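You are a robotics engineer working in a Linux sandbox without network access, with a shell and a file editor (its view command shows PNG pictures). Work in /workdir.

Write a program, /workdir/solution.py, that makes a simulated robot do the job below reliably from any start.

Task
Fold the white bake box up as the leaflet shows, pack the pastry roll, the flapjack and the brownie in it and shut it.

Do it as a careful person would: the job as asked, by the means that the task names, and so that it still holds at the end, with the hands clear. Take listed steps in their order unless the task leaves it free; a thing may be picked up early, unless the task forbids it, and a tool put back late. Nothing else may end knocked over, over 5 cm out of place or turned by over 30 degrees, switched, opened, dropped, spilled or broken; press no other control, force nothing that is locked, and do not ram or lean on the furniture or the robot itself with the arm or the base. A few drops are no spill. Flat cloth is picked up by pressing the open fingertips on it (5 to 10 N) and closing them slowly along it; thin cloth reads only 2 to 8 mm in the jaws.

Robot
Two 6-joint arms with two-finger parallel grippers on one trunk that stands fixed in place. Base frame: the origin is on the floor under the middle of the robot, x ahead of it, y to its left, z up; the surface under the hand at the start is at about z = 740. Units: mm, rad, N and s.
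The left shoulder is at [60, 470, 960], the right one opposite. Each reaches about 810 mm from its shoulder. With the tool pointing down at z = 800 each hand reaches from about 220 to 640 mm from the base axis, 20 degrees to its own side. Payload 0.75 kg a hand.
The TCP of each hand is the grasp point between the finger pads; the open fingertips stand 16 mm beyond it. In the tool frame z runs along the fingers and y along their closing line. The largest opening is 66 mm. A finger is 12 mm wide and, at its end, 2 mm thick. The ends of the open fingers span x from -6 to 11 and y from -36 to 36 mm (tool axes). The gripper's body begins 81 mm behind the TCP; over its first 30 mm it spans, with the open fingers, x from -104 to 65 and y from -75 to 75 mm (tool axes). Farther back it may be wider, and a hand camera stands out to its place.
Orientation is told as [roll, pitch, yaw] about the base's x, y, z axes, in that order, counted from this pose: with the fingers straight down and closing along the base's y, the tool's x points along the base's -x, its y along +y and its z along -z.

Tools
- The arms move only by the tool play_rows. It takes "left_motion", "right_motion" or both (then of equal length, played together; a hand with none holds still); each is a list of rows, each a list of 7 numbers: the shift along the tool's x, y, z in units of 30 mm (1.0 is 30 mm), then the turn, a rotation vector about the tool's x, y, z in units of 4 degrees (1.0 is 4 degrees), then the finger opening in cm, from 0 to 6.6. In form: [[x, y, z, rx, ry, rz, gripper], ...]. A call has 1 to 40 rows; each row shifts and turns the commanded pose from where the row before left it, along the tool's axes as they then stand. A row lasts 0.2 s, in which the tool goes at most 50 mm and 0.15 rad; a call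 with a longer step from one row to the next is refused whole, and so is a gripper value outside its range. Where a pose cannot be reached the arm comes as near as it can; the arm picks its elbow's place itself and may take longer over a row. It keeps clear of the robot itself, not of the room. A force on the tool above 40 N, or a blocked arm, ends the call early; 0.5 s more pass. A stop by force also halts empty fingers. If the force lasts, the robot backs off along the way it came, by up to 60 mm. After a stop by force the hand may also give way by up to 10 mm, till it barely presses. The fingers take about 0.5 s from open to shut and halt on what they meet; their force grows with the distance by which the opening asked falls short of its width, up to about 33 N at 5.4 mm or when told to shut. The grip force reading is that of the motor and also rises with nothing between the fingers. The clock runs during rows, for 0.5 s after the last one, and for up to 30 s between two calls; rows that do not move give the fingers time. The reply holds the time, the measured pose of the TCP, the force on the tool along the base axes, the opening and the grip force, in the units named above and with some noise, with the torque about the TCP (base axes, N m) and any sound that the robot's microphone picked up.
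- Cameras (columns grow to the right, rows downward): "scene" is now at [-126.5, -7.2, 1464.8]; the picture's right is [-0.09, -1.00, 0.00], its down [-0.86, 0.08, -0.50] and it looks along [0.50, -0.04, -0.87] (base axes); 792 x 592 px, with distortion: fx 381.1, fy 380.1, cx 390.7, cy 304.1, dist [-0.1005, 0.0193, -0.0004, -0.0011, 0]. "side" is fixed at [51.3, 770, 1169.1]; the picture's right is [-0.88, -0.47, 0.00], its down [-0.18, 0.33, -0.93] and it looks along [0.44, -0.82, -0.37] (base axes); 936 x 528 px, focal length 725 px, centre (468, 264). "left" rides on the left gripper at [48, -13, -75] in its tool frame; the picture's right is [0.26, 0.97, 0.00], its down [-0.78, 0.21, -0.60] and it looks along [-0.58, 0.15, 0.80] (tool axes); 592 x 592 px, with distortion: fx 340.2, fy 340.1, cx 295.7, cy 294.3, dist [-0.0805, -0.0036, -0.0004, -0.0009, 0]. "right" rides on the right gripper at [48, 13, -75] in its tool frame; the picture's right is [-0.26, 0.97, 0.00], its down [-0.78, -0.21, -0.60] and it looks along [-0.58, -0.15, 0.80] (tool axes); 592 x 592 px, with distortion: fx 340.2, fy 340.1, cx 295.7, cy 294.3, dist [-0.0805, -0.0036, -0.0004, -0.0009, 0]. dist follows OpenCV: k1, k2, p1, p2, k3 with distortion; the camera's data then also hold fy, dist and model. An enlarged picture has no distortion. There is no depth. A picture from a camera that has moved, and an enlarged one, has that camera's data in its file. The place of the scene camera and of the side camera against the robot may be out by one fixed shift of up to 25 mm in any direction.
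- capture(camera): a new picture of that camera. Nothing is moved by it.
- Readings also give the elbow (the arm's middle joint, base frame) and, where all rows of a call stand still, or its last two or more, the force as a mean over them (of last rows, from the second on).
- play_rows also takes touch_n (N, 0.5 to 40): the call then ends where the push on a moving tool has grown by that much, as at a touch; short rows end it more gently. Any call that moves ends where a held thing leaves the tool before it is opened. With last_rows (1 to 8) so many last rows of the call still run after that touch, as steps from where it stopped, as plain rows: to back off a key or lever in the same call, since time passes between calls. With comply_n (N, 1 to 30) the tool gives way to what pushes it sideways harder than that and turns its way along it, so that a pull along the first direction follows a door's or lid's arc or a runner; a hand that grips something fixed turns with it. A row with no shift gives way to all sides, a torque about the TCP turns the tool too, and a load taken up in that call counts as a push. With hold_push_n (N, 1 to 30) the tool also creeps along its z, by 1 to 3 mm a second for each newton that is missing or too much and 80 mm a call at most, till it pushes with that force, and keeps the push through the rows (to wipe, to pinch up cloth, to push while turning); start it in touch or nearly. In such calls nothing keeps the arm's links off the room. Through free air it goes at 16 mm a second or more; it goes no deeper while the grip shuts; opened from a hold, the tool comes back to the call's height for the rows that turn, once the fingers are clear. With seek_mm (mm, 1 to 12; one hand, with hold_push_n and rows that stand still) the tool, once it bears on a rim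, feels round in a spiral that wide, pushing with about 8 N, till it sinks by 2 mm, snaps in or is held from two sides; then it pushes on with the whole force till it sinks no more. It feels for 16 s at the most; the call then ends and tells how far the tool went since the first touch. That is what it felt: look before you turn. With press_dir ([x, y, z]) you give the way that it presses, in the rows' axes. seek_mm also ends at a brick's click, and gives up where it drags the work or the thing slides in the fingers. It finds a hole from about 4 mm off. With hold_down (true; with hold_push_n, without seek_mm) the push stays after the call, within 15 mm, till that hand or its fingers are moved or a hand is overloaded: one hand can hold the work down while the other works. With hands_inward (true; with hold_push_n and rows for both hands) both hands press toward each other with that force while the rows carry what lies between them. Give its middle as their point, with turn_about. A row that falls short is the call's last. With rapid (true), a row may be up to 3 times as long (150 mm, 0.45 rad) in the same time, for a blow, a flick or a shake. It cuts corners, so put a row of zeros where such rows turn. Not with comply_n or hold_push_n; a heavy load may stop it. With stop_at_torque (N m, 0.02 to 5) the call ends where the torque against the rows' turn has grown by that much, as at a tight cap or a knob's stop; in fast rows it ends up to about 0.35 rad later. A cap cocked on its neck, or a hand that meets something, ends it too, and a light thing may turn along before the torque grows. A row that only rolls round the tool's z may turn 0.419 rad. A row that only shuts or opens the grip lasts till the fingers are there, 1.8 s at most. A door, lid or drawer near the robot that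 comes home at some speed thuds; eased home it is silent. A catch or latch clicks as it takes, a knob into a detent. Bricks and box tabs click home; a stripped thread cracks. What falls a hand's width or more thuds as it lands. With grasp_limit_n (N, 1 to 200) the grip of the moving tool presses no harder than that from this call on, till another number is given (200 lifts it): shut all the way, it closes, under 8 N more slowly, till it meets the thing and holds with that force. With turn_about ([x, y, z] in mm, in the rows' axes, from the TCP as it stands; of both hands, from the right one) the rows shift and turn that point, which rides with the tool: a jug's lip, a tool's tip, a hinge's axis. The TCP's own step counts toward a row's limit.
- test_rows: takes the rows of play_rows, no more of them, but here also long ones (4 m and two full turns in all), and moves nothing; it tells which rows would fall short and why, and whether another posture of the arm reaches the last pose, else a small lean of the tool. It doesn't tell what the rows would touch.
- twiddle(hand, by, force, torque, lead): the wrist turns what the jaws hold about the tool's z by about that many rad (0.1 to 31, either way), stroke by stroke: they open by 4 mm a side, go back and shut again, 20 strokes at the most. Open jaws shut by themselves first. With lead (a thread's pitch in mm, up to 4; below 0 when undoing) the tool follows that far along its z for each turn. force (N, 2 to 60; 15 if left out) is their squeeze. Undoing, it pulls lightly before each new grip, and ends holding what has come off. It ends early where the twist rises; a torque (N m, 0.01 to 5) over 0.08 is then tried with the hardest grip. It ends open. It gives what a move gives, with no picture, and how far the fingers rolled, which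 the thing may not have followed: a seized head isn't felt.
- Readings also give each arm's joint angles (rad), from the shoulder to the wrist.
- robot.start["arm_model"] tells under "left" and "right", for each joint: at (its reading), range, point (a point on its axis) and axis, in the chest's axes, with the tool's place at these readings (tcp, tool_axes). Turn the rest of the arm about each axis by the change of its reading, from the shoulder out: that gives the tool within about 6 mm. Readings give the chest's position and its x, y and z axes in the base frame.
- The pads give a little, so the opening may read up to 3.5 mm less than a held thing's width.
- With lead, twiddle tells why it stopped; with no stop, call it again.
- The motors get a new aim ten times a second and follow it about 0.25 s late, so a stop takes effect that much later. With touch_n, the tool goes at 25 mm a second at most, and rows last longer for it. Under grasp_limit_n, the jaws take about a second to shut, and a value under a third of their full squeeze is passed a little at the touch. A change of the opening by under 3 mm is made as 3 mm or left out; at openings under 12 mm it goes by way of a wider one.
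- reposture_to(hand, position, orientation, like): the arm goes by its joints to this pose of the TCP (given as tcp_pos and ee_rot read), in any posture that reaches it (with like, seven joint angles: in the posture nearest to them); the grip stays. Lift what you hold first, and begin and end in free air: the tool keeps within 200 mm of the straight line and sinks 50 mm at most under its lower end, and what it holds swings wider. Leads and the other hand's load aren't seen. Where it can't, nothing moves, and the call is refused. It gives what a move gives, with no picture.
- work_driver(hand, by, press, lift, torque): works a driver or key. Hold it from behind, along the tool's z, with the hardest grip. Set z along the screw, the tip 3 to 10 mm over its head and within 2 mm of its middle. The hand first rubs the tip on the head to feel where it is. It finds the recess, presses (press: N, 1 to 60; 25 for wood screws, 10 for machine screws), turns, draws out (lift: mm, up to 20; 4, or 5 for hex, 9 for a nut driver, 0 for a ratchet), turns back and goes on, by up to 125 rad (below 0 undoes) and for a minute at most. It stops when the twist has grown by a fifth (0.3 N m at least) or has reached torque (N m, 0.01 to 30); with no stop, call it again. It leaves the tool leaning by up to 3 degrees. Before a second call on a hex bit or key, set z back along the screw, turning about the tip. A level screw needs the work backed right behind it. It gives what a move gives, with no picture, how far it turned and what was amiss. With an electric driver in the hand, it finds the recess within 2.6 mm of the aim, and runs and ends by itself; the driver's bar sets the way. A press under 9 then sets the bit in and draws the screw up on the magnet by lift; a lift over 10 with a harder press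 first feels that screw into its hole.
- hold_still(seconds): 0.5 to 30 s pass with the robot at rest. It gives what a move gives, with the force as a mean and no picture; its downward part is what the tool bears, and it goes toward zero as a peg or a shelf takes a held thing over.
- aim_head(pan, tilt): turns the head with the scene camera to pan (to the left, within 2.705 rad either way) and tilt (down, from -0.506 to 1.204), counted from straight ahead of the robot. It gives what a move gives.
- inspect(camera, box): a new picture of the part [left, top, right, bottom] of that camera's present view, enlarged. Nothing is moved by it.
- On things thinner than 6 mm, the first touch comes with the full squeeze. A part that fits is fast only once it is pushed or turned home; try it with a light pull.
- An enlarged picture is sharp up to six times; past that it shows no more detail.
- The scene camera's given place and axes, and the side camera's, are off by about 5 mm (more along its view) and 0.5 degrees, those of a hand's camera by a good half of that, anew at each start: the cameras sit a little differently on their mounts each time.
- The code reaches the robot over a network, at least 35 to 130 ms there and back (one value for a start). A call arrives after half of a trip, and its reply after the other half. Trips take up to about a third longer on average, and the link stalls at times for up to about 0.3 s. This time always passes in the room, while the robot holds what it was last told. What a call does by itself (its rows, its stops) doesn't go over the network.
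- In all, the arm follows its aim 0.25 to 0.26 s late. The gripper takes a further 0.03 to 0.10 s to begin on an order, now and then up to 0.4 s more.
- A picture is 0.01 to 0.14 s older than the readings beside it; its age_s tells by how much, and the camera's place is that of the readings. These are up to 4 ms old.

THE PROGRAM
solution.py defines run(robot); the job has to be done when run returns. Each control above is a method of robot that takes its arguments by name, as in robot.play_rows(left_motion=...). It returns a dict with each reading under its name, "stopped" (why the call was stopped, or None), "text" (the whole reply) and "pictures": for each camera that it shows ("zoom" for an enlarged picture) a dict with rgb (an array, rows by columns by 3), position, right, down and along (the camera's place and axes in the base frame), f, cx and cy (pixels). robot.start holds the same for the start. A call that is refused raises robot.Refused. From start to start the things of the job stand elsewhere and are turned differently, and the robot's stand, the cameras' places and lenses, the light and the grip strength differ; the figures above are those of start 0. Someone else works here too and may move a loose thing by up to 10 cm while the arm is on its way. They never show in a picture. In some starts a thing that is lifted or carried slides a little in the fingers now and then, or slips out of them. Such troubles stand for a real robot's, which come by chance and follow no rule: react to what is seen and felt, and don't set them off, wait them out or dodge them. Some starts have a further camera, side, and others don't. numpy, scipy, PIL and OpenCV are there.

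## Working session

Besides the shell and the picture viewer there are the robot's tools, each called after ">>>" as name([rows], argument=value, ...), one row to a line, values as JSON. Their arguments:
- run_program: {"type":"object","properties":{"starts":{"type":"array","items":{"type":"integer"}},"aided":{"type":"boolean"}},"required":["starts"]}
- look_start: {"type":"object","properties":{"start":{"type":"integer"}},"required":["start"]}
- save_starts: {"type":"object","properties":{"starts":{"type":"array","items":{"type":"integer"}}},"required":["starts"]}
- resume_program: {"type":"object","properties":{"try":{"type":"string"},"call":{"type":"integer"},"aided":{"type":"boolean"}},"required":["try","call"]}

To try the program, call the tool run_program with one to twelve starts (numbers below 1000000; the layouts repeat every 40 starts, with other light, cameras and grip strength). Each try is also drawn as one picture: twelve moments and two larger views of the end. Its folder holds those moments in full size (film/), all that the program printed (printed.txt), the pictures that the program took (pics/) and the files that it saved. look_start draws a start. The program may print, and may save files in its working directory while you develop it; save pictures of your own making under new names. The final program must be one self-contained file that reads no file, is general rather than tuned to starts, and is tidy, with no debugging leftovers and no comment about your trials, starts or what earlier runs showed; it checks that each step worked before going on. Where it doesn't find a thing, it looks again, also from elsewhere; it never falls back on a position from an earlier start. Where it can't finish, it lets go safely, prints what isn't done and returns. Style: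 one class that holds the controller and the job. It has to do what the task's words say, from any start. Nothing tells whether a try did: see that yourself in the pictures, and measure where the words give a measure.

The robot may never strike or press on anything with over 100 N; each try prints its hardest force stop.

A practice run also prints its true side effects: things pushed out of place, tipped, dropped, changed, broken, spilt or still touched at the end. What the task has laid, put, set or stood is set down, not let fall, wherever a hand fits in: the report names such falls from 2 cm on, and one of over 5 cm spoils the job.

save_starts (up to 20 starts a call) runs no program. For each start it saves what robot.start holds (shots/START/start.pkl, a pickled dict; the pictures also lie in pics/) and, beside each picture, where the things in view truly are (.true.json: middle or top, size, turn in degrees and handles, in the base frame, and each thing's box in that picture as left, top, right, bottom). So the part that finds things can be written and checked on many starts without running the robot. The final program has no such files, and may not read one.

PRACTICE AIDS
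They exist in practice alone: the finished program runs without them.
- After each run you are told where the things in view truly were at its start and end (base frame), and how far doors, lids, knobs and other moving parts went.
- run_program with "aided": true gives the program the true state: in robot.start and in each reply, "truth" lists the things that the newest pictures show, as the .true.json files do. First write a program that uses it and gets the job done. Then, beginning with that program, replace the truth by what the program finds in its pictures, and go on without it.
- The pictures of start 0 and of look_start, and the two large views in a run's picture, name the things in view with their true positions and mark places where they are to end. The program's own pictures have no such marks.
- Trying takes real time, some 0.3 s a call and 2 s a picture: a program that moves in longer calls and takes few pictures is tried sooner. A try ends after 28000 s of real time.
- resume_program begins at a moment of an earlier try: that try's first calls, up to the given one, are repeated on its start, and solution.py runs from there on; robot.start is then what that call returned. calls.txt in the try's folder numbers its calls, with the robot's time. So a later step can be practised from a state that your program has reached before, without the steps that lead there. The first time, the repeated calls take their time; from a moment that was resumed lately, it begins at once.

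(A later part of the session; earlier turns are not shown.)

```bash
cd /workdir; cat src/p2.py
```

```text
class BakeBoxJob:
    """The controller of both arms and the job. A step that fails raises RuntimeError."""

    def __init__(self, robot):
        self.robot, self.last = robot, robot.start
        self.troubles = (RuntimeError, robot.Refused)
        self.offset = {h: np.zeros(6) for h in HANDS}
        self.cam_error = {camera: np.zeros(6) for camera in (*HANDS, 'scene')}
        self.tints, self.scene = {}, None
        self.slide = {h: np.zeros(6) for h in HANDS}
        self.bias = {h: np.zeros((2, 6)) for h in HANDS}
        self.load = {h: ZERO for h in HANDS}
        self.grip = {h: 66. for h in HANDS}
        self.sent = {h: self.read_joints(h) for h in HANDS}
        self.goal = dict(self.sent)
        self.box = np.array(FOR_WALLS, float)
        self.angle = dict.fromkeys(HINGES, 0.)
        self.doubt = dict.fromkeys(HINGES, 0.)
        self.bakes = {}
        self.carrying = self.clicked = False

    # ------------------------------------------------------------ arms

    def call(self, name, **args):
        reply = getattr(self.robot, name)(**args)
        self.last = {**self.last, **reply}
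        self.clicked |= bool(re.search('heard.*click', reply.get('text', '')))
        return reply

    def wait(self, seconds):
        self.call('hold_still', seconds=seconds)

    def opening(self, hand):
        return self.last[hand + '_opening']

    def read_joints(self, hand):
        coarse = np.delete(np.array(self.last[hand + '_joint angles'], float), 2)
        tool = Rotation.from_euler('xyz', self.last[hand + '_ee_rot']).as_matrix() @ DOWN
        fine = ik(hand, np.array(self.last[hand + '_tcp_pos'], float), tool, coarse)
        return coarse if fine is None or np.abs(fine - coarse).max() > 0.006 else (fine + coarse) / 2

    def tip_pose(self, hand, q):
        """The true middle of the fingertips and the tool's axes at these joint readings."""
        p, tool = fk(hand, q + self.offset[hand])
        return p + tool @ TIP, tool

    def aim(self, hand):
        return self.tip_pose(hand, self.goal[hand])[0]

    def lag(self, hand):
        """How far the fingertips are from where they should be."""
        return self.tip_pose(hand, self.read_joints(hand))[0] - self.aim(hand)

    def solve(self, hand, tip, tool, near=None):
        """The joint readings for a pose, with the tool leant off the wrist's singular line; None out of reach."""
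        for _ in range(25):
            q = ik(hand, tip - tool @ TIP, tool, None if near is None else near + self.offset[hand])
            if q is None:
                return None
            q = q - self.offset[hand]
            if abs(q[4]) > 0.15:
                break
            tool = rotmat(np.copysign(0.01, q[4]) * chain(hand, q + self.offset[hand])[3][4]) @ tool
        return q if (q > Q_MIN + 0.01).all() and (q < Q_MAX - 0.01).all() else None

    def drive(self, hand, q, load):
        """The joint command under which the soft arm comes to q, against its friction and pushing with the load."""
        g, slide = gravity(hand, q), self.slide[hand]
        sag = np.array([0, 3.0, 4.0, 15, 0, 0]) * g
        friction = np.array([3.5, 17 + 0.7 * abs(g[1]), 10, 3.5, 4.5, 4.5])
        learnt = (self.bias[hand][0] * (1 - slide) + self.bias[hand][1] * (1 + slide)) / 2
        p, tool, points, axes = chain(hand, q)
        push = np.cross(axes, p + tool @ TIP - points) @ load / 1000 / STIFFNESS
        return np.clip(q + (slide * friction - sag) / 1000 + learnt + push, Q_MIN, Q_MAX)

    def rows(self, hand, q, grip, load):
        """The rows that take the commanded pose on to these joint angles, opening and push."""
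        self.slide[hand] = np.clip(self.slide[hand] + (q - self.goal[hand]) / 0.002, -1, 1)
        command = self.drive(hand, q, load)
        (p0, t0), (p1, t1) = fk(hand, self.sent[hand]), fk(hand, command)
        twist = rotvec(t0.T @ t1)
        count = int(max(np.linalg.norm(p1 - p0) / 48, np.linalg.norm(twist) / 0.145)) + 1
        self.goal[hand], self.sent[hand], self.grip[hand], self.load[hand] = q, command, grip, load
        return [[*map(float, (t0 @ rotmat(twist * k / count)).T @ (p1 - p0) / count / 30),
                 *map(float, np.degrees(twist) / count / 4), float(np.clip(grip / 10, 0, 6.6))] for k in range(count)]

    def play(self, hand, steps, **options):
        """Plays steps (joint angles, opening, push), going on where a call ends early for a harmless reason."""
        shortfalls = 0
        while steps:
            rows, owners = [], []
            for index, step in enumerate(steps):
                rows += self.rows(hand, *step)
                owners += [index] * (len(rows) - len(owners))
                if len(rows) > 34:
                    break
            reply, done = self.call('play_rows', **{hand + '_motion': rows}, **options), owners[-1] + 1
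            stopped, short = reply['stopped'], re.search(r'out of reach.*?row (\d+)', reply['text'])
            if stopped or short:
                self.resync(hand)
            if short:
                done, shortfalls = owners[min(int(short.group(1)), len(owners)) - 1] + 1, shortfalls + 1
                if shortfalls > 5:
                    raise RuntimeError(f'the {hand} arm cannot follow')
            if stopped:
                other = HANDS[hand == LEFT]
                kept = self.goal[other], self.grip[other], self.load[other]
                self.resync(other)
                if self.carrying or 'left the tool' not in stopped:
                    raise RuntimeError(stopped)
                self.call('play_rows', **{other + '_motion': self.rows(other, *kept)})
                row = re.search(r'row (\d+)', stopped)
                done = owners[min(int(row.group(1)), len(owners)) - 1] + 1 if row else done
                self.call('play_rows', **{hand + '_motion': self.rows(hand, *steps[done - 1])})
            steps = steps[done:]

    def resync(self, hand):
        """Makes the commanded pose the measured one, so that it is known again."""
        q = self.read_joints(hand)
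        p, tool = fk(hand, q)
        try:
            self.call('reposture_to', hand=hand, position=p.tolist(),
                      orientation=Rotation.from_matrix(tool @ DOWN).as_euler('xyz').tolist())
        except self.robot.Refused:
            pass
        self.sent[hand], self.goal[hand] = q, np.clip(self.read_joints(hand), Q_MIN + 0.02, Q_MAX - 0.02)
        self.slide[hand], self.load[hand] = np.zeros(6), ZERO

    def move(self, hand, *points, speed=100, spin=0.45, **options):
        """Goes straight through points (tip, tool, opening, push); what is None or left out stays as it is."""
        q, steps = self.goal[hand], []
        old = (*self.tip_pose(hand, q), self.grip[hand], self.load[hand])
        for point in points:
            new = [last if x is None else x for x, last in zip((*point, None, None, None, None), old)]
            twist = rotvec(new[1] @ old[1].T)
            count = int(np.ceil(max(np.linalg.norm(new[0] - old[0]) / speed, np.linalg.norm(twist) / spin,
                                    np.linalg.norm(new[3] - old[3]) / 15, 0.1) / 0.2))
            for u in np.arange(1, count + 1) / count:
                tip, _, grip, load = (a + u * (b - a) for a, b in zip(old, new))
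                q = self.solve(hand, tip, rotmat(u * twist) @ old[1], q)
                if q is None:
                    raise RuntimeError(f'the {hand} hand cannot reach {np.round(new[0])}')
                steps.append((q, grip, load))
            old = new
        self.play(hand, steps, **options)

    def swing(self, hand, tip, tool, grip=None):
        """Goes by the joints through free air, with no part of the hand sinking under the lower end of the way."""
        start, end = self.goal[hand], self.solve(hand, tip, tool)
        if end is None:
            raise RuntimeError(f'the {hand} hand cannot reach {np.round(tip)}')

        def lowest(q):
            p, axes = self.tip_pose(hand, q)
            return p[2] + (HAND_CORNERS @ axes[2]).min()

        change, floor, steps = np.abs(end - start), min(lowest(start), lowest(end)), []
        count = int(max(change @ [700, 650, 500, 200, 220, 0] / 26, change.sum() / 0.1, 1)) + 1
        for q in np.linspace(start, end, count + 1)[1:]:
            q = q - EY[[0, 1, 0, 0, 0, 0]] * max(floor - lowest(q), 0) / 400
            steps.append((q, self.grip[hand] if grip is None else grip, ZERO))
        self.play(hand, steps)

    def settle(self, hand):
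        """In free air: takes out what friction and sag have left between the aim and the readings."""
        for _ in range(3):
            error, slide = self.goal[hand] - self.read_joints(hand), self.slide[hand]
            wrong = np.flatnonzero(np.abs(error) * [550, 500, 350, 200, 220, 60] > 1.2)
            if not len(wrong):
                return
            for j in wrong:
                if abs(slide[j]) > 0.9:
                    way = int(slide[j] > 0)
                    self.bias[hand][way, j] = np.clip(self.bias[hand][way, j] + 0.5 * error[j], -0.012, 0.012)
                slide[j] = np.sign(error[j])
            self.move(hand, (), ())

    def push(self, hand, force):
        self.move(hand, (None, None, None, -force * EZ))

    def squeeze(self, hand, opening, force=200):
        self.move(hand, (None, None, opening), (), grasp_limit_n=force)

    def rise(self, hand, height):
        """Stops pushing and takes the fingertips up to this height over the table, drawing in where it must."""
        tip, tool = self.tip_pose(hand, self.goal[hand])
        if tip[2] < TABLE + height - 1 or self.load[hand].any():
            tip[2] = max(tip[2], TABLE + height)
            while np.linalg.norm(tip - 216 * tool[:, 2] - SHOULDER[hand]) > 602:
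                tip = tip + 3 * unit(SHOULDER[hand] - tip)
            self.move(hand, (None, None, None, ZERO), (tip,), speed=120)

    def travel(self, hand, pose, height):
        """Goes, no lower than this height, to stand over a pose (tip, tool, opening)."""
        self.rise(hand, height)
        self.swing(hand, np.r_[pose[0][:2], max(TABLE + height, pose[0][2] + 15)], *pose[1:3])

    def descend(self, hand, pose):
        """Goes level to stand over a pose, then straight down to it."""
        self.move(hand, (np.r_[pose[0][:2], self.aim(hand)[2]], *pose[1:]), pose, speed=70)

    def land(self, hand, pose, force, **options):
        """Comes down on a surface from above and presses on it."""
        tip, tool, grip = pose
        self.descend(hand, (tip + 8 * EZ, tool, grip))
        self.settle(hand)
        self.move(hand, (tip,), (None, None, None, -force * EZ), speed=20, **options)

    def park(self, hand):
        if np.linalg.norm(self.aim(hand) - REST[hand]) > 40:
            self.rise(hand, min(self.box_height() + 25, 230 if hand == RIGHT else 110))
            self.swing(hand, REST[hand], DOWN, 66)
            self.resync(hand)

    def withdraw(self):
        """Lets go of whatever is held, a bake only once it is low, and takes both hands out of the way."""
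        carrying, self.carrying = self.carrying, False
        for hand in HANDS:
            self.resync(hand)
            if hand == LEFT and carrying and self.opening(hand) > 15:
                low = np.r_[self.aim(hand)[:2], min(self.aim(hand)[2], TABLE + 14)]
                try:
                    self.move(hand, (low,), speed=25, touch_n=8)
                except self.troubles:
                    pass
            self.squeeze(hand, min(66, self.opening(hand) + (10 if hand == LEFT else 28)))
            self.park(hand)

    def best_flip(self, poses):
        """Which way round (0 or 180) the right hand goes through poses(flip) with the least roll of its wrist."""
        def roll(flip):
            q, most = None, 0
            for tip, tool, *_ in poses(flip):
                q = self.solve(RIGHT, tip, tool, q)
                if q is None:
                    break
                most = max(most, abs(q[5]))
            return most + 10 * (q is None)
        return min((0, 180), key=roll)

    def reach(self, pose, rolls):
        """The last of these rolls up to which the right hand follows pose(roll) smoothly."""
        q, best = self.goal[RIGHT], rolls[0]
        for roll in rolls:
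            new = self.solve(RIGHT, *pose(roll)[:2], q)
            if new is None or new[1] > 1.05 or (roll > rolls[0] and np.abs(new - q).max() > 0.25):
                break
            best, q = roll, new
        return best

    # ------------------------------------------------------------ the box's frame

    def state(self, angles=()):
        return np.r_[self.box, list({**self.angle, **dict(angles)}.values())]

    def world(self, point):
        return placed(point, self.box)

    def local(self, point):
        return (point - self.world(ZERO)) @ rz(self.box[2])

    def spot(self, panel, point, angles=()):
        """Where a point of the flat blank (z from the card's middle, inward) lies in the box's frame."""
        spins, shifts = frames(self.state(angles))
        return self.local(spins[INDEX[panel]] @ point + shifts[INDEX[panel]])

    def box_height(self):
        return np.vstack(panel_corners(self.state()))[:, 2].max() - TABLE

    def pose(self, point, spin, lean=0, way=0, opening=None):
        return self.world(point), rz(self.box[2]) @ tilted(spin, lean, way), opening

    def leaning(self, hand, point, lean, opening=0):
        """A pose at a point of the box with the wrist leant towards the shoulder, for reach."""
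        tip = self.world(point)
        way = bearing(SHOULDER[hand] - tip)
        return tip, tilted(way + 180, lean, way), opening

    def stand(self, foot, way, roll, width, flip, opening=None):
        """A pose with one fingertip at the foot and the other that far off towards 'way', raised by the roll."""
        across = rz(way) @ [cos(roll), 0, sin(roll)]
        return self.pose(foot + across * width / 2, way - 90 + flip, roll, way + 180,
                         width if opening is None else opening)

    def expect(self, name, angle, doubt):
        self.angle[name], self.doubt[name] = angle, doubt

    # ------------------------------------------------------------ seeing

    def view(self, camera, around=None, size=None):
        """A picture and its camera's true pose; of the scene camera also enlarged, around a point."""
        if around is None:
            pic = dict(self.call('capture', camera=camera)['pictures'][camera])
            self.scene = pic if camera == 'scene' else self.scene
        else:
            eye, axes = self.cam_pose(self.scene)
            middle, shape = project(self.scene, around, eye, axes), np.array(self.scene['rgb'].shape[1::-1])
            half = size * self.scene['f'] / np.linalg.norm(around - eye) * shape / shape[0]
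            corner = np.clip(middle - half, 0, shape - 2 * half)
            box = np.r_[corner, corner + 2 * half].astype(int).tolist()
            pic = dict(self.call('inspect', camera=camera, box=box)['pictures']['zoom'])
        pic['camera'] = camera
        if camera in HANDS:
            (eye, axes), (at, turned) = told_pose(pic), mount(camera)
            tool, read = rotmat(rotvec(axes @ turned.T)), self.read_joints(camera)
            q = ik(camera, eye - tool @ at, tool, read)
            pic['q'] = q if q is not None and np.abs(q - read).max() < 0.02 else read
            pic['opening'] = self.opening(camera)
        return prepare(pic), self.cam_pose(pic)

    def cam_pose(self, pic):
        camera = pic['camera']
        error = self.cam_error[camera]
        if camera == 'scene':
            eye, axes = told_pose(pic)
            return eye + error[:3], rotmat(error[3:]) @ axes
        (p, tool), (at, turned) = fk(camera, pic['q'] + self.offset[camera]), mount(camera, error)
        return p + tool @ at, tool @ turned

    def box_view(self):
        corners = np.vstack(panel_corners(self.state()))
        middle = (corners.min(0) + corners.max(0)) / 2
        return self.view('scene', middle, np.linalg.norm(corners - middle, axis=1).max() + 35)

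    def fit(self, views, state, slack):
        """The state that suits the views, the views with their cameras eased to it, and the share of edges seen."""
        state, views = fit_box(views, state, np.r_[slack, slack, slack / 2.3, list(self.doubt.values())])
        marks = edge_marks(views[0], state)
        return state, views, (marks > 0.5).sum() / max(len(marks), 70)

    def locate(self, view, yaws):
        """Searches the whole table for the box."""
        fits = [self.fit([view], np.r_[place, self.state()[3:]], 8)
                for place in search_box(view, self.state(), yaws)[:3]]
        return max(fits, key=lambda fit: fit[2], default=(self.state(), [view], 0))

    def look(self, *hinges, hand=None):
        """Measures the box, searching widely for the angles of these hinges. False if it isn't made out."""
        views = [self.box_view()]
        state, _, share = self.fit(views, self.state(), 10)
        if share < 0.7:
            other, _, other_share = self.locate(views[0], self.box[2] + np.arange(-40, 41, 4))
            state, share = (other, other_share) if other_share > share else (state, share)
        if share < 0.5:
            return False
        if hand:
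            views.append(self.view(hand))
        state, views, _ = self.fit(views, state, 3)
        for name in hinges:
            k, group = 2 + INDEX[name], {name}
            for other in HINGES:
                group |= {other} if PANELS[other][0] in group else set()

            def merit(angle):
                tried = np.r_[state[:k], angle, state[k + 1:]]
                seen = sum((edge_marks(view, tried, group) - 0.4).sum() for view in views)
                return seen - 0.5 * ((angle - self.angle[name]) / max(self.doubt[name], 8)) ** 2

            state[k] = max(np.arange(0, 111, 2.), key=merit)
        self.doubt.update(dict.fromkeys(hinges, 3.))
        state = self.fit(views, state, 2)[0] if hinges else state
        self.box, self.angle = np.r_[state[:2], wrap(state[2])], dict(zip(HINGES, state[3:]))
        return True

    def survey(self, *hinges):
        """Measures the box with both hands out of the way, searching the whole scene if need be."""
        for hand in HANDS:
            self.park(hand)
        for _ in range(3):
            if self.look(*hinges):
                return
            self.box = self.locate(self.view('scene'), np.arange(0, 360, 5))[0][:3]
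        raise RuntimeError('the box is not to be made out')

    def choose(self, guesses):
        """Takes on the guess at some hinges' angles that best suits a picture of the box."""
        for hand in HANDS:
            self.park(hand)
        view = self.box_view()
        self.doubt.update(dict.fromkeys(guesses[0], 3.))
        fits = [self.fit([view], self.state(guess), 8) for guess in guesses]
        state = max(fits, key=lambda fit: (edge_marks(fit[1][0], fit[0]) - 0.5).sum())[0]
        self.angle.update({name: state[2 + INDEX[name]] for name in guesses[0]})

    def hover(self, pose, *hinges, height=80):
        """Brings the right hand over pose() and measures the box from there."""
        for _ in range(3):
            before = pose()[0]
            self.travel(RIGHT, pose(), height)
            if not self.look(*hinges, hand=RIGHT):
                self.park(RIGHT)
                if not self.look(*hinges):
                    raise RuntimeError('the box is not to be made out')
            if np.linalg.norm(pose()[0] - before) < 30:
                return
        raise RuntimeError('the box keeps moving')

    def colour_view(self, camera, *zoom):
        """A view with each pixel's tint against the card's, and with where no black arm or finger hides it."""
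        pic, cam = self.view(camera, *zoom)
        card, wood = self.tints[camera]
        rgb = cv2.GaussianBlur(pic['smooth'], (0, 0), 1)
        pic['tints'] = ((tints(rgb) - card) * WOOD.sum() / (wood - card).sum()).astype(np.float32)
        black = (rgb[..., 0] < 0.28 * np.percentile(rgb[..., 0], 95)) & (pic['tints'][..., 0] < 0.2)
        pic['unhidden'] = 1 - (black & (pic['clear'] < 0.5)).astype(np.float32)
        return pic, cam

    def find_bakes(self, wanted):
        self.park(LEFT)
        for zoom in ((np.array([450, 90, TABLE]), 400), (np.array([430, -100, TABLE]), 450), ()):
            self.bakes = search_bakes(self.colour_view('scene', *zoom))
            if wanted in self.bakes:
                return
        raise RuntimeError(f'the {wanted} is not to be seen')

    def find_blank(self):
        for hand in HANDS:
            self.resync(hand)
            self.park(hand)
        for pan, tilt in ((-0.1, 0.9), (-0.4, 0.9), (0.25, 0.9), (-0.1, 0.7)):
            self.call('aim_head', pan=pan, tilt=tilt)
            self.box = self.locate(self.view('scene'), np.arange(0, 360, 5))[0][:3]
            view = self.box_view()
            self.box = self.fit([view], self.state(), 8)[0][:3]
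            match = match_outline(*view, self.state())
            if match:
                self.box[2] = wrap(self.box[2])
                return self.adjust([match], {})
        raise RuntimeError('the flat box is not to be seen')

    def calibrate(self, *hands):
        """Finds the arms' joint offsets and the cameras' true mounts from views of the flat blank."""
        for _ in range(3):
            start, matches, fingers = self.box.copy(), [match_outline(*self.box_view(), self.state())], {}
            for hand in hands:
                middle, pics = self.world((0, -60, 0)), []
                for x, y, z, *turn in VIEWS[hand]:
                    tip, tool = middle + (x, y, z), tilted(*turn)
                    if self.solve(hand, tip, tool) is not None:
                        self.swing(hand, tip, tool, 66)
                        self.settle(hand)
                        view = self.view(hand)
                        pics.append(view[0])
                        matches.append(match_outline(*view, self.state()))
                fingers[hand] = match_fingers(hand, pics) if pics else None
                self.park(hand)
            self.survey()
            matches = [m for m in matches if m]
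            cameras = [m['pic']['camera'] for m in matches]
            unmoved = self.misplaced(start) < 6
            if unmoved and 'scene' in cameras and all(cameras.count(hand) >= 3 for hand in hands):
                self.adjust(matches, fingers)
                for camera in set(cameras):
                    self.tints[camera] = np.median([m['tints'] for m in matches if m['pic']['camera'] == camera], 0)
                return
        raise RuntimeError('the cameras do not make out the flat box')

    def adjust(self, matches, fingers):
        """Takes on the joint offsets, camera mounts and place of the blank that explain all matches together."""
        spread = np.r_[[0.015, 0.015, 0.015, 0.05, 0.03, 0.05] * 2, ([3.] * 3 + [0.004] * 3) * 2,
                       [15.] * 3, [0.01] * 3, 100, 100, 60]
        prior = np.r_[np.zeros(30), self.box]
        start = np.concatenate([*self.offset.values(), *self.cam_error.values(), self.box])

        def misfit(match, places, cam):
            return ((project(match['pic'], places, *cam) - match['found']) * match['normal']).sum(1)

        def residuals(y):
            *parts, self.box = np.split(y * spread + prior, range(6, 31, 6))
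            self.offset, self.cam_error = dict(zip(HANDS, parts)), dict(zip(self.cam_error, parts[2:]))
            return np.concatenate([misfit(m, self.world(m['points']), self.cam_pose(m['pic'])) / 2 for m in matches]
                                  + [misfit(m, m['points'], mount(hand, self.cam_error[hand]))
                                     for hand, m in fingers.items()] + [y])

        residuals(least_squares(residuals, (start - prior) / spread, loss='soft_l1', f_scale=1.5, max_nfev=30).x)
```

```bash
cd /workdir; cat dev/wrap.py | head -150; cat lg; cat rs
```

```text
"""Development wrapper: logs estimates against the truth, saves marks to resume from."""
import sys, pickle, time, traceback, os
sys.path.insert(0,'/workdir/dev')
from final import *
import final
np.set_printoptions(precision=0,suppress=True,linewidth=200)
TRUE={'front':'front wall','top':'wall top','inner':'inner wall','back':'back wall','lid':'lid','flap':'lid flap','left wing':'left lid wing','right wing':'right lid wing'}
ABBR={n:''.join(w[0] for w in n.split()).upper() if ' ' in n else n[:2] for n in HINGES}
def fmt(v): return ','.join(f'{x:.0f}' for x in v)
class Lab(BakeBoxJob):
    first=0; until=99; cheat=0
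    def __init__(self,robot):
        super().__init__(robot); self.calls=0; self.known={}; self.shown={}; self.step=0; self.file=open('log.txt','w'); self.looks=[]; self.depth=[]; self.pending=[]
    def note(self,s): print(f'[{self.calls}] {s}',file=self.file,flush=True)
    def call(self,name,**a):
        self.calls+=1
        try: r=super().call(name,**a)
        except self.robot.Refused as e: self.note(f'REFUSED {name} {str(e)[:200]}'); raise
        if 'truth' in r: self.known={t['name']:t for t in r['truth']}
        for l in r.get('text','').split('\n'):
            if re.search('heard|short|reach',l): self.note('  <> '+l[:200])
        h='left' if 'left_motion' in a or a.get('hand')=='left' else 'right'
        if name in('play_rows','reposture_to'):
            with open('trace.txt','a') as f: print(self.calls,name[:4],h[0],len(a.get(h+'_motion',())),'q',np.round(self.read_joints(h),3).tolist(),'sent-q',np.round((self.sent[h]-self.read_joints(h))*1000).astype(int).tolist(),'F',fmt(self.last[h+'_contact_force']),'T',self.last[h+'_wrist_torque'],file=f)
        if r.get('stopped'): self.note('  STOP '+str(r['stopped'])[:200])
        return r
    def tang(self,n):
        t=self.known.get('white bake box '+TRUE.get(n,n)); return np.nan if t is None else t['now']
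    def true_box(self):
        T={t['name']:t for t in self.last.get('truth',[])}
        if 'white bake box' not in T: return None
        b=T['white bake box']; A=[(0,0)]; B=[b['centre'][:2]]
        for k,v in {'right side':(-91.5,0),'left side':(91.5,0),'front wall':(0,74),'back wall':(0,-74)}.items():
            if 'white bake box '+k in T: A.append(v); B.append(T['white bake box '+k]['pivot'][:2])
        A=np.array(A,float);B=np.array(B,float); a=A-A.mean(0); bb=B-B.mean(0)
        yaw=np.degrees(np.arctan2((a[:,0]*bb[:,1]-a[:,1]*bb[:,0]).sum(),(a*bb).sum())) if len(A)>1 else b['yaw']-180
        return np.array([*(B.mean(0)-rz(yaw)[:2,:2]@A.mean(0)),yaw+wrap(b['yaw']-yaw,180)/2])
    def say(self,tag,*hands,every=False):
        s=tag+':'; b=self.true_box()
        if b is not None:
            d=self.box-b; s+=f" box {fmt(b)} err {d[0]:.0f},{d[1]:.0f},{wrap(d[2]):.1f}"+(f" TILT{self.known['white bake box']['tilt']}" if self.known['white bake box']['tilt'] else '')
        else: s+=f' est {fmt(self.box)}'
        for n in HINGES:
            t,e,k=self.tang(n),self.angle[n],(n if hands else n+'*')
            if np.isnan(t):
                if not hands and abs(e-self.shown.get(k,0))>1.5: s+=f' {ABBR[n]}({e:.0f})'; self.shown[k]=e
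            elif abs(t-self.shown.get(k,0))>1.5 or (not hands and abs(t-e)>4) or (every and abs(t)>1):
                s+=f" {ABBR[n]}{t:.0f}"+(f"({e:.0f})" if not hands and abs(t-e)>1.5 else ''); self.shown[n]=self.shown[k]=t
        for h in hands:
            s+=f" | {h[0]} {fmt(self.local(self.aim(h)))} lag {fmt(self.lag(h)@rz(self.box[2]))} w{self.opening(h):.0f} g{self.last[h+'_finger_force']:.0f}"
        self.note(s)
    def play(self,hand,steps,**o):
        try: super().play(hand,steps,**o)
        finally:
            f=sys._getframe(1); names=[]
            while f and len(names)<4: names.append(f.f_code.co_name); f=f.f_back
            if 'settle' not in names: self.say('    ~'+'<'.join([n for n in names if n not in('move','inner','play','logged','act','<lambda>','insist','lock_front')][:2]),hand)
    fine=()
    def move(self,hand,*points,**o):
        if len(points)>2 and sys._getframe(1).f_code.co_name in self.fine:
            for p in points: super().move(hand,p,**o)
        else: super().move(hand,*points,**o)
    def view(self,camera,*a):
        v=super().view(camera,*a)
        self.pending.append(({k:x for k,x in v[0].items() if k not in('white','clear','smooth','rgb')},v[1],cv2.imencode('.png',v[0]['rgb'])[1])); self.pending=self.pending[-3:]
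        return v
    def fit(self,views,state,slack):
        r=super().fit(views,state,slack); self.shares=getattr(self,'shares',[])+[r[2]]; return r
    def look(self,*hinges,hand=None):
        self.pending=[]; self.shares=[]; before=self.state(); doubt=dict(self.doubt)
        ok=super().look(*hinges,hand=hand)
        self.say(f"  look{'' if ok else ' FAILED'} {' '.join(ABBR[h] for h in hinges)} {(hand or '')[:1]} {'/'.join(f'{s:.2f}'[1:] if s<.995 else '1' for s in self.shares)}")
        b=self.true_box()
        pickle.dump(dict(views=self.pending,before=before,doubt=doubt,hinges=hinges,hand=hand,after=self.state(),ok=ok,true=np.r_[self.box if b is None else b,[self.tang(n) for n in HINGES]]),open(f'look{self.calls}.pkl','wb'))
        if self.cheat and b is not None:
            wrong=[n for n in HINGES if abs(self.tang(n)-self.angle[n])>self.cheat]
            for n in wrong: self.expect(n,self.tang(n),2.)
            e=self.box-b-getattr(self,'gauge',np.array([-8,2.5,-0.2])); e[2]=wrap(e[2])
            if not ok or np.abs(e*[1,1,2]).max()>self.cheat: self.box=self.box-e; wrong.append('base')
            if wrong: self.note('  CHEAT '+' '.join(ABBR.get(n,n) for n in wrong))
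            return True
        return ok
    def colour_view(self,camera,*zoom):
        v=super().colour_view(camera,*zoom)
        pickle.dump(dict(view=self.pending[-1],tints=self.tints[camera],truth={n:self.known.get(n) for n in BAKES},state=self.state(),bakes=self.bakes),open(f'colour{self.calls}.pkl','wb'))
        return v
    def find_bakes(self,wanted):
        try: super().find_bakes(wanted)
        finally:
            s='  bakes'
            for n,p in self.bakes.items():
                s+=f' {n[:2]} {fmt(self.local(placed(ZERO,p))[:2])},{wrap(p[2]-self.box[2]-90,180):.0f}'; t=self.known.get(n)
                if t: s+=f" (err {fmt(p[:2]-t['centre'][:2])},{wrap(p[2]-t['yaw'],90 if n=='brownie' else 180):.0f}"+(f" tilt {t['tilt']}" if t['tilt']>3 else '')+')'
            self.note(s)
    def adjust(self,matches,fingers):
        super().adjust(matches,fingers)
        self.note('  calib '+' '.join(f"{m['pic']['camera'][0]}{len(m['points'])}" for m in matches)+' fingers '+str([len(f['points']) for f in fingers.values()]))
        for h in fingers: self.note(f"   {h} off {np.round(np.degrees(self.offset[h]),1).tolist()} cam {np.round(self.cam_error[h][:3],1).tolist()}")
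        if self.true_box() is not None: self.gauge=self.box-self.true_box(); self.gauge[2]=wrap(self.gauge[2])
        self.say(f"   scene {fmt(self.cam_error['scene'][:3])}")
    def mark(self):
        d={k:v for k,v in self.__dict__.items() if k not in('robot','file','troubles','pending','first','until','cheat','fine')}
        d['last']={k:v for k,v in self.last.items() if k!='pictures'}
        d['scene']=self.scene and {k:v for k,v in self.scene.items() if k not in('white','clear','smooth','tints','unhidden')}
        if d['scene']: d['scene']['rgb']=np.zeros(self.scene['rgb'].shape[:2]+(0,),np.uint8)
        pickle.dump(d,open(f'mark{self.calls}.pkl','wb'))
    def restore(self,run,call):
        import glob
        self.__dict__.update(pickle.load(open(glob.glob(f'/workdir/runs/{run}*/mark{call}.pkl')[0],'rb'))); self.first=self.step
        if self.__dict__.pop('fresh',0):
            self.last=self.robot.start
            for h in HANDS: self.resync(h)
    def insist(self,done,act,tries=4,measure=None):
        def logged():
            self.mark(); self.note(f'* try ({getattr(act,"__qualname__","").replace("BakeBoxJob.","").split(".")[0]})')
            try: act()
            except self.troubles as e: self.note(f'TROUBLE {e}'); raise
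        return super().insist(done,logged,tries,measure)
    def steps(self):
        def logged(k,name,f):
            def g():
                self.step=k; self.mark(); self.note(f"=== {k} {name} t={self.last['time']:.0f}"); f(); self.say('= end',every=True); self.step=k+1; self.mark()
            return name,g
        return [logged(k,*s) for k,s in enumerate(super().steps()) if self.first<=k<=self.until]
def go(robot,resume=None,until=99,cls=Lab,cheat=0,fine=()):
    j=cls(robot)
    if resume: j.restore(*resume)
    j.until=until; j.cheat=cheat; j.fine=fine
    final.print=lambda s:None if s.startswith('done') else print(f'[{j.calls}]',s)
    try: j.work()
    except Exception: traceback.print_exc(file=sys.stdout)
    print('ended at step',j.step,'call',j.calls,'time',j.last['time'])
#!/bin/sh
# lg RUN [from] [to] [v]: log lines between calls; v also shows moves
f=$(ls -d /workdir/runs/$1 /workdir/runs/$1_* 2>/dev/null | tail -1)/log.txt
awk -v a=${2:-0} -v b=${3:-99999} -v v=${4:-q} '{n=substr($1,2)+0; if(n>=a&&n<=b&&(v=="v"||index($0,"    ~")==0)) print}' $f | sed 's/   */ /g' | if [ "$4" = v ]; then sed 's/ box [-0-9,]* err [-0-9,.]*//'; else cat; fi
#!/bin/sh
# rs NNN: one line per step for each start of a batch
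for d in /workdir/runs/$1_*; do echo "## $(basename $d): $(tail -1 $d/printed.txt | cut -c1-100)"; grep -h 'TROUBLE\|STOP\|FAILED\|REFUSED' $d/log.txt | grep -v 'held thing' | cut -c1-140 | head -${2:-8}; awk '/=== /{if(s!="")printf "%s:%d ",s,n; s=$3; n=0} /\* try/&&!/\(place\)/{n++} END{printf "%s:%d\n",s,n}' $d/log.txt; done
```

```bash
cd /workdir; ./lg 080_start52 380 520 v | grep -v 'swing<\|park\|rise<' | cut -c1-220
```

```text
[380] ~raise_front: fr51 to17 in2 LFE84 RFE84 | l -17,131,106 lag 0,-2,1 w46 g0
[390] look fr .98/.98/.97: fr(51) to(18) LS(84)
[390] = end: LBE91 RS82 RBE90
[390] === 10 lock the front wall t=951
[390] * try (lock_front)
[390] * try (place)
[394] look r .97/.97:
[395] ~descend<carry_box: | r -95,-0,31 lag -2,-2,-0 w22 g0
[396] ~squeeze<carry_box: RS88 | r -95,-0,31 lag -2,-3,-1 w2 g17
[397] ~carry_box: TILT1 RFE86 | r -111,114,31 lag -2,-0,2 w2 g16
[398] ~squeeze<carry_box: RS84 RFE84 | r -95,0,31 lag -3,0,1 w22 g0
[403] look .99/.99: RS(84)
[407] look r .99/.99:
[408] ~descend<land: | r -0,-100,11 lag -5,-2,-1 w56 g0
[410] ~land<fold_over: | r 0,-100,3 lag 1,1,2 w56 g0
[411] look .99/.99:
[414] ~fold_over: | l -37,159,55 lag -1,-1,-0 w56 g0
[418] ~fold_over: TILT3 fr93 to49 in10 ba3 LFE117 RS82 RFE112 | l -37,58,56 lag 5,3,1 w59 g0
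[419] ~fold_over: fr84 to86 in13 ba-0 LFE89 RS88 RFE89 | l -36,61,50 lag 4,4,-7 w42 g2
[420] STOP stopped in row 2 (left hand): the held thing left the tool; the commanded pose is now the measured one
[424] ~fold_over: fr89 to95 in65 RS90 | l -37,64,45 lag 0,8,-20 w28 g3
[426] ~fold_over: in62 | l -37,59,41 lag -4,11,-24 w33 g1
[427] ~fold_over: in58 | l -38,58,31 lag -2,5,-14 w33 g1
[428] ~fold_over: in60 | l -38,61,20 lag -2,1,-6 w28 g1
[429] ~fold_over: TILT2 to78 in91 | l -38,71,17 lag -1,-3,1 w16 g27
[430] ~squeeze<fold_over: TILT1 | l -38,71,17 lag -1,-3,1 w17 g11
[431] ~rise: TILT1 LS89 | r -1,-100,80 lag -1,-0,1 w56 g0
[432] ~: TILT1 in93 | r 66,68,75 lag -2,1,5 w0 g25
[433] ~descend<land: TILT2 | r 66,68,62 lag -3,1,3 w0 g25
[435] ~land: TILT2 to76 | r 66,68,54 lag 1,3,2 w0 g26
[436] ~push: TILT1 | r 66,68,54 lag 2,3,2 w0 g25
[437] STOP stopped in row 2 (right hand): the force on the tool passed its limit at 40 N (the readings are from after the stop); the commanded pose is now the measured one
[439] ~push: in95 | r 66,72,56 lag -1,1,-0 w0 g0
[439] TROUBLE stopped in row 2 (right hand): the force on the tool passed its limit at 40 N (the readings are from after the stop); the commanded pose is now the measured one
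[441] ~squeeze<withdraw: | l -38,71,15 lag -0,1,-2 w26 g0
[448] ~squeeze<withdraw: fr87 to79 in54 | r 65,73,56 lag -3,6,6 w27 g0
[455] look .99/.99: fr(53) to(61) in(47)
[455] * try (lock_front)
[459] look r .99/.99: in53(47) LS85
[460] ~descend<land: | r 0,-100,11 lag -1,-1,-1 w56 g0
[461] ~land<fold_over: | r 0,-100,3 lag -1,-0,2 w56 g0
[462] look .98/.98: in53(47)
[465] ~fold_over: | l -37,107,55 lag -0,-1,1 w56 g0
[468] ~fold_over: fr79 to52 LFE88 RFE89 | l -37,58,56 lag 3,3,1 w59 g0
[469] ~fold_over: in60 RS86 | l -36,61,50 lag 2,5,-7 w41 g1
[470] STOP stopped in row 2 (left hand): the held thing left the tool; the commanded pose is now the measured one
[474] ~fold_over: fr89 to81 in86 LFE90 RS89 | l -37,64,45 lag -3,9,-23 w28 g3
[476] ~fold_over: in78 | l -37,59,41 lag -5,11,-24 w34 g0
[477] ~fold_over: to79 in76 | l -38,58,31 lag -2,6,-14 w34 g0
[478] ~fold_over: in80 | l -38,61,20 lag -1,3,-8 w28 g1
[479] ~fold_over: to70 in110 | l -38,71,17 lag -0,2,-5 w8 g32
[480] ~squeeze<fold_over: | l -38,71,17 lag -0,1,-5 w9 g11
[481] ~rise: LS88 | r -1,-100,80 lag -1,1,1 w56 g0
[482] ~: | r 66,68,75 lag -0,-1,1 w0 g25
[483] ~descend<land: | r 66,68,62 lag 0,0,3 w0 g24
[487] <> heard: click, click
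[487] ~land: to80 in100 | r 66,68,54 lag -5,-6,-22 w0 g25
[488] ~push: | r 66,68,54 lag -8,-7,-27 w0 g25
[489] ~: TILT3 | l -38,71,17 lag 2,4,-3 w44 g0
[490] ~push: TILT3 | r 66,68,54 lag -10,-8,-31 w0 g25
[491] ~rise: | r 66,68,75 lag -1,2,2 w0 g26
[492] ~: | r 66,-50,80 lag 1,1,3 w0 g25
[493] ~rise: | l -38,70,120 lag 3,-0,0 w44 g0
[501] look .95/.95: fr(89) to(90) in(90) LS(88) LFE(90) RS(89) RFE(90)
[501] = end: LBE91 RBE90
[501] === 11 fold the right wing t=1229
[501] * try (crease)
[501] * try (place)
[505] look r .94/.94: to80(90) in99(90)
[506] ~descend<carry_box: | r -92,0,31 lag 1,1,-0 w22 g0
[507] ~squeeze<carry_box: | r -92,0,31 lag 0,1,-2 w2 g17
[508] ~carry_box: TILT1 | r -76,-42,31 lag 1,3,2 w2 g17
[509] ~squeeze<carry_box: | r -92,-0,31 lag 2,2,2 w22 g0
[514] look .94/.93: to(90) in(90)
[518] look RW r .92/.93/.93: to80(90)
[519] ~descend<land: | r -106,-210,10 lag -1,-1,-0 w62 g0
```

```bash
cd /workdir; cat > lk <<'E'
#!/bin/sh
# lk RUN: lock_front part of the log
f=$(ls -d /workdir/runs/$1 | tail -1)/log.txt
awk '/=== 10 /{p=1} /=== 11 /{p=0} p' $f | grep -v 'swing<\|park\|rise\|carry_box\|(place)\|descend<land\|land<fold\|look r\|held thing' | sed 's/   */ /g; s/ box [-0-9,]* err [-0-9,.]*//; s/ (the readings.*//; s/fold_over/fo/; s/stopped in row//' | cut -c1-130
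E
chmod +x lk; for s in 40 41 46; do echo "#### $s"; ./lk 080_start$s; done
```

```text
#### 40
[438] === 10 lock the front wall t=1027
[438] * try (lock_front)
[442] look r .96/.96: to18(20)
[451] look .99/.99: LS(84)
[455] look r .99/.99:
[461] look .99/.99:
[464] ~fo: | l -37,160,55 lag 0,1,0 w55 g0
[468] ~fo: TILT2 fr93 to47 in10 ba2 LFE112 RFE111 | l -37,58,56 lag 4,4,1 w58 g0
[469] ~fo: fr86 to84 in13 ba-0 LFE92 RS88 RFE92 | l -36,61,50 lag 2,3,-6 w41 g2
[474] ~fo: fr89 to96 in60 LFE90 RS90 RFE90 | l -37,64,45 lag -4,8,-17 w27 g3
[476] ~fo: | l -37,59,41 lag -7,10,-23 w31 g1
[477] ~fo: in56 | l -38,58,31 lag -4,6,-14 w35 g0
[478] ~fo: in61 | l -38,61,20 lag -3,3,-8 w28 g1
[479] ~fo: TILT1 to70 in108 RS88 | l -38,70,17 lag -2,1,-2 w10 g19
[480] ~squeeze<fo: TILT1 | l -38,70,17 lag -2,2,-3 w9 g15
[482] ~: TILT1 | r 66,68,75 lag 1,-0,3 w0 g20
[487] ~land: TILT1 | r 66,68,54 lag 1,0,2 w0 g21
[488] <> heard: click, click
[488] ~push: TILT1 to80 in100 | r 66,68,54 lag 1,0,1 w0 g21
[489] ~: to90 in89 | l -38,70,17 lag 2,2,1 w45 g0
[490] ~push: | r 66,68,54 lag 1,-1,-1 w0 g21
[492] ~: | r 66,-50,80 lag -0,0,-1 w0 g21
[501] look .95/.95: fr(89) to(90) in(90) LS(89) LFE(90) RS(90) RFE(90)
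[501] = end: LBE90 RBE90
#### 41
[402] === 10 lock the front wall t=969
[402] * try (lock_front)
[406] look r .96/.97: to30(32)
[415] look .99/.99: RS(84)
[419] look r .98/.98:
[425] look .99/.99:
[428] ~fo: | l -37,164,55 lag 3,1,-1 w56 g0
[431] ~fo: TILT5 fr92 to45 in15 ba4 LFE100 RFE104 | l -37,58,56 lag 5,4,4 w58 g0
[432] ~fo: fr85 to78 ba-0 LFE96 RS86 RFE90 | l -36,61,50 lag 5,4,-4 w42 g2
[433] ~fo: fr83 to71 in55 LFE89 RS90 | l -37,64,45 lag 5,3,-4 w28 g9
[435] ~fo: fr89 to85 in76 | l -37,59,41 lag -6,11,-26 w33 g2
[436] ~fo: to83 in73 | l -38,58,31 lag -4,7,-16 w33 g0
[437] ~fo: in75 | l -38,61,20 lag -2,2,-8 w28 g2
[438] ~fo: to72 in109 | l -38,71,17 lag -2,1,-5 w8 g22
[439] ~squeeze<fo: | l -38,70,17 lag -3,1,-5 w9 g11
[441] ~: | r 66,68,75 lag 2,-1,6 w0 g16
[444] ~land: | r 66,68,54 lag -4,-7,-21 w0 g16
[445] ~push: | r 66,68,54 lag -8,-9,-29 w0 g16
[446] ~push: | r 66,68,54 lag -10,-9,-30 w0 g16
[447] ~push: TILT1 | r 66,68,54 lag -12,-10,-32 w0 g16
[448] ~push: TILT1 | r 66,68,54 lag -12,-10,-32 w0 g16
[449] STOP  2 (right hand): the force on the tool passed its limit at 40 N
[451] ~: to62 in84 RS88 | l -35,75,10 lag -0,0,-0 w45 g0
[451] TROUBLE  2 (right hand): the force on the tool passed its limit at 40 N
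[453] ~squeeze<withdraw: | l -36,77,6 lag -1,0,-1 w55 g0
[460] ~squeeze<withdraw: fr51 to47 in64 LS81 LFE84 RS84 RFE84 | r 51,57,16 lag 0,0,1 w28 g0
[467] look .07/.81/.81/.81/.81: fr(90) to(82) in(98)
[467] * try (lock_front)
[472] look r .83/.83: fr51(90) to47(82) in64(98)
[481] look .87/.87: fr(90) to(82) in(98)
[485] look r .85/.91: in63(98)
[491] look .90/.90: in63(98)
[494] ~fo: | l -37,104,55 lag -0,1,2 w56 g0
[496] ~fo: fr74 to42 in59 LFE93 RFE87 | l -37,58,56 lag 2,4,-2 w59 g1
[497] ~fo: fr80 to40 in67 RFE89 | l -36,61,50 lag 3,4,-5 w42 g2
[498] ~fo: fr89 to66 in102 LFE90 RS89 | l -37,64,45 lag -1,9,-19 w28 g4
[500] ~fo: to73 in94 | l -37,59,41 lag -6,13,-28 w33 g1
[501] ~fo: to71 in89 | l -38,58,31 lag -5,8,-18 w33 g0
[502] ~fo: in91 | l -38,61,20 lag -3,2,-11 w28 g1
[503] ~fo: TILT1 to68 in112 | l -38,71,17 lag -2,-0,-8 w8 g22
[504] ~squeeze<fo: TILT2 ba2 | l -38,71,17 lag -2,0,-7 w9 g10
[506] ~: TILT1 | r 66,68,75 lag 1,-1,5 w0 g16
[511] ~land: TILT1 | r 66,68,54 lag -6,-7,-20 w0 g16
[512] ~push: TILT3 | r 66,68,54 lag -10,-10,-32 w0 g16
[513] ~push: TILT3 | r 66,68,54 lag -13,-10,-33 w0 g16
[514] ~push: TILT3 | r 66,68,54 lag -14,-10,-35 w0 g15
[515] ~push: TILT3 | r 66,68,54 lag -15,-10,-36 w0 g16
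[516] ~: TILT4 to67 in99 | l -38,71,17 lag 2,3,-2 w45 g0
[517] ~push: TILT5 | r 66,68,54 lag -16,-11,-39 w0 g16
[519] ~: | r 66,-50,80 lag 1,0,0 w0 g16
[530] look .99/.99: fr(49) to(63) in(48)
[530] * try (lock_front)
[534] look r .94/.94: fr51(48) to46(64) in65(50)
[543] look .99/.99: fr(48) to(63) in(49)
[547] look r 1/1: in65(50)
[553] look .99/.99: in65(50)
[556] ~fo: | l -37,112,55 lag 1,1,-1 w55 g0
[557] ~fo: fr75 to42 in60 LFE94 RFE87 | l -37,58,56 lag 2,4,-2 w59 g1
[558] ~fo: fr81 to39 in70 LFE91 RFE89 | l -36,61,50 lag 2,4,-7 w42 g2
[559] ~fo: fr89 to64 in104 RS89 | l -37,64,45 lag -1,9,-19 w27 g4
[561] ~fo: to72 in94 | l -37,59,41 lag -6,13,-28 w34 g1
[562] ~fo: to70 in91 | l -38,58,31 lag -4,8,-19 w33 g1
[563] ~fo: in93 | l -38,61,20 lag -3,3,-11 w28 g0
[564] ~fo: TILT1 in111 | l -38,71,17 lag -2,0,-7 w8 g23
[565] ~squeeze<fo: TILT1 | l -38,71,17 lag -2,0,-7 w9 g10
[567] ~: TILT1 | r 66,68,75 lag -1,-3,1 w0 g17
[571] ~land: TILT1 | r 66,68,54 lag -6,-7,-23 w0 g17
[572] ~push: TILT1 | r 66,68,54 lag -8,-9,-29 w0 g17
[573] ~push: TILT2 | r 66,68,54 lag -9,-9,-30 w0 g17
[574] ~push: TILT2 | r 66,68,54 lag -11,-9,-31 w0 g17
[575] ~push: TILT2 | r 66,68,54 lag -12,-9,-32 w0 g17
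[576] ~: TILT4 to67 in102 | l -38,71,17 lag 1,3,-2 w45 g0
[577] ~push: TILT5 | r 66,68,54 lag -15,-10,-38 w0 g17
[579] ~: | r 66,-50,80 lag 1,2,1 w0 g18
[590] look .94/.94: in(48)
[590] * try (lock_front)
[594] look r .89/.94: fr51(48) to46(64) in65(49) LBE82(90)
[603] look .95/.95: fr(48) to(63) in(49) LBE82(89)
[607] look r .93/.95: in65(50) LBE82(88)
[613] look .94/.95: in65(50) LBE82(87)
[616] ~fo: | l -37,112,55 lag 0,0,-1 w56 g0
[620] ~fo: fr75 to42 in60 LFE94 RFE87 | l -37,58,56 lag 2,3,-2 w59 g1
[621] ~fo: fr82 to38 in69 LFE92 RFE90 | l -36,61,50 lag 2,3,-6 w41 g3
[622] ~fo: fr89 to68 in100 LFE90 RS88 | l -37,64,45 lag -1,9,-20 w28 g4
[624] ~fo: to71 in94 | l -37,59,41 lag -5,13,-27 w33 g1
[625] ~fo: to69 in90 | l -38,58,31 lag -3,8,-18 w33 g0
[626] ~fo: | l -38,61,20 lag -2,2,-8 w28 g1
[627] ~fo: TILT1 in112 | l -38,71,17 lag -1,0,-7 w8 g23
[628] ~squeeze<fo: TILT1 | l -38,71,17 lag -0,0,-6 w9 g10
[630] ~: TILT1 | r 66,68,75 lag 1,-2,0 w0 g17
[635] ~land: TILT1 | r 66,68,54 lag -4,-7,-22 w0 g16
[636] ~push: TILT2 | r 66,68,54 lag -7,-8,-28 w0 g16
[637] ~push: TILT2 | r 66,68,54 lag -8,-9,-29 w0 g16
[638] ~push: TILT2 | r 66,68,54 lag -10,-9,-30 w0 g16
[639] STOP  2 (right hand): the force on the tool passed its limit at 40 N
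[641] ~push: TILT1 | r 54,60,22 lag -0,0,-0 w0 g0
[641] TROUBLE  2 (right hand): the force on the tool passed its limit at 40 N
[643] ~squeeze<withdraw: in103 | l -36,75,10 lag 0,0,-2 w19 g0
[650] ~squeeze<withdraw: TILT21 to54 in94 ba6 li3 LS86 RS86 | r 51,59,18 lag -1,2,2 w26 g0
[657] look .22/.77/.77/.77/.77: fr(65) to(60) LBE(87)
[657] * try (lock_front)
[662] look r .80/.80: fr51(65) to45(60) LBE82(86)
[671] look .83/.83: fr(65) to(60)
[675] look r .82/.82:
[680] look .79/.79:
[683] ~fo: | l -37,97,55 lag 2,-0,1 w56 g0
[684] ~fo: fr75 to41 in60 LFE94 RFE87 | l -37,58,56 lag 3,4,-1 w59 g0
[685] ~fo: fr81 to38 in69 RFE90 | l -36,61,50 lag 3,4,-5 w42 g2
[686] ~fo: fr89 to65 in103 LFE90 RS89 | l -37,64,45 lag 0,8,-20 w27 g4
[688] ~fo: to72 in95 | l -37,59,41 lag -4,13,-28 w31 g1
[689] ~fo: to69 in90 | l -38,58,31 lag -3,8,-18 w34 g0
[690] ~fo: in92 | l -38,61,20 lag -2,3,-9 w28 g0
[691] ~fo: TILT1 in111 | l -38,70,17 lag -0,-0,-6 w8 g23
[692] ~squeeze<fo: TILT1 | l -38,70,17 lag -1,-0,-7 w9 g10
[694] ~: TILT1 | r 66,68,75 lag 1,-2,1 w0 g18
[699] ~land: TILT1 to73 in107 | r 66,68,54 lag 2,1,1 w0 g18
[700] <> heard: click, click
[700] ~push: TILT1 to80 in100 | r 66,68,54 lag 2,1,0 w0 g18
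[701] ~: to86 in93 | l -38,70,17 lag 3,3,-4 w45 g0
[702] ~push: to90 in90 | r 66,68,54 lag 0,0,-1 w0 g18
[704] ~: | r 66,-50,80 lag 3,-0,-1 w0 g18
[713] look .89/.90: fr(89) to(90) in(90) LS(89) LFE(90) LBE82(90) RS(90) RFE(90)
[713] = end: LBE82(90) LW1 RBE89
#### 46
[438] === 10 lock the front wall t=1007
[438] * try (lock_front)
[442] look r .97/.97: fr50 to7(20) in14(0) LS82
[451] look .99/.99: fr(47) to(21) in(0) RS(84)
[455] look r .99/.99:
[459] look .98/.98:
[462] ~fo: | l -37,160,55 lag -0,-0,-1 w56 g0
[466] ~fo: TILT2 fr94 to25 in31 ba2 LFE114 RS82 RFE122 | l -37,58,56 lag 3,1,4 w59 g0
[467] ~fo: fr89 to43 in51 ba-0 LFE93 RFE93 | l -36,61,50 lag 1,2,-3 w42 g2
[472] ~fo: to31 in95 LFE89 RFE89 | l -37,64,45 lag 1,2,-3 w28 g3
[474] ~fo: to33 in106 RS84 | l -37,59,41 lag -5,3,-12 w32 g2
[475] ~fo: to36 in108 | l -38,58,31 lag -5,1,-7 w35 g1
[480] ~fo: TILT1 in116 RS86 | l -38,61,20 lag -2,0,2 w29 g5
[481] ~fo: fr91 to54 in124 | l -38,70,17 lag -0,0,3 w8 g33
[482] ~squeeze<fo: to56 in121 | l -38,70,17 lag -0,0,3 w9 g11
[484] ~: RS88 | r 66,68,75 lag 0,-1,2 w0 g26
[487] ~land: TILT2 to61 in119 | r 66,68,54 lag 1,1,3 w0 g26
[488] ~push: TILT2 to63 in116 | r 66,68,54 lag 0,1,3 w0 g26
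[489] <> heard: click, click
[489] STOP  2 (right hand): the force on the tool passed its limit at 40 N
[491] ~push: to84 in97 | r 64,69,57 lag -0,-0,-1 w0 g0
[491] TROUBLE  2 (right hand): the force on the tool passed its limit at 40 N
[493] ~squeeze<withdraw: | l -35,72,20 lag -0,1,-0 w19 g0
[500] ~squeeze<withdraw: | r 64,69,56 lag -3,5,7 w27 g0
[507] look .83/.83: fr(89) to(82) in(98) LS(89)
[507] = end: LBE90 RBE90
```

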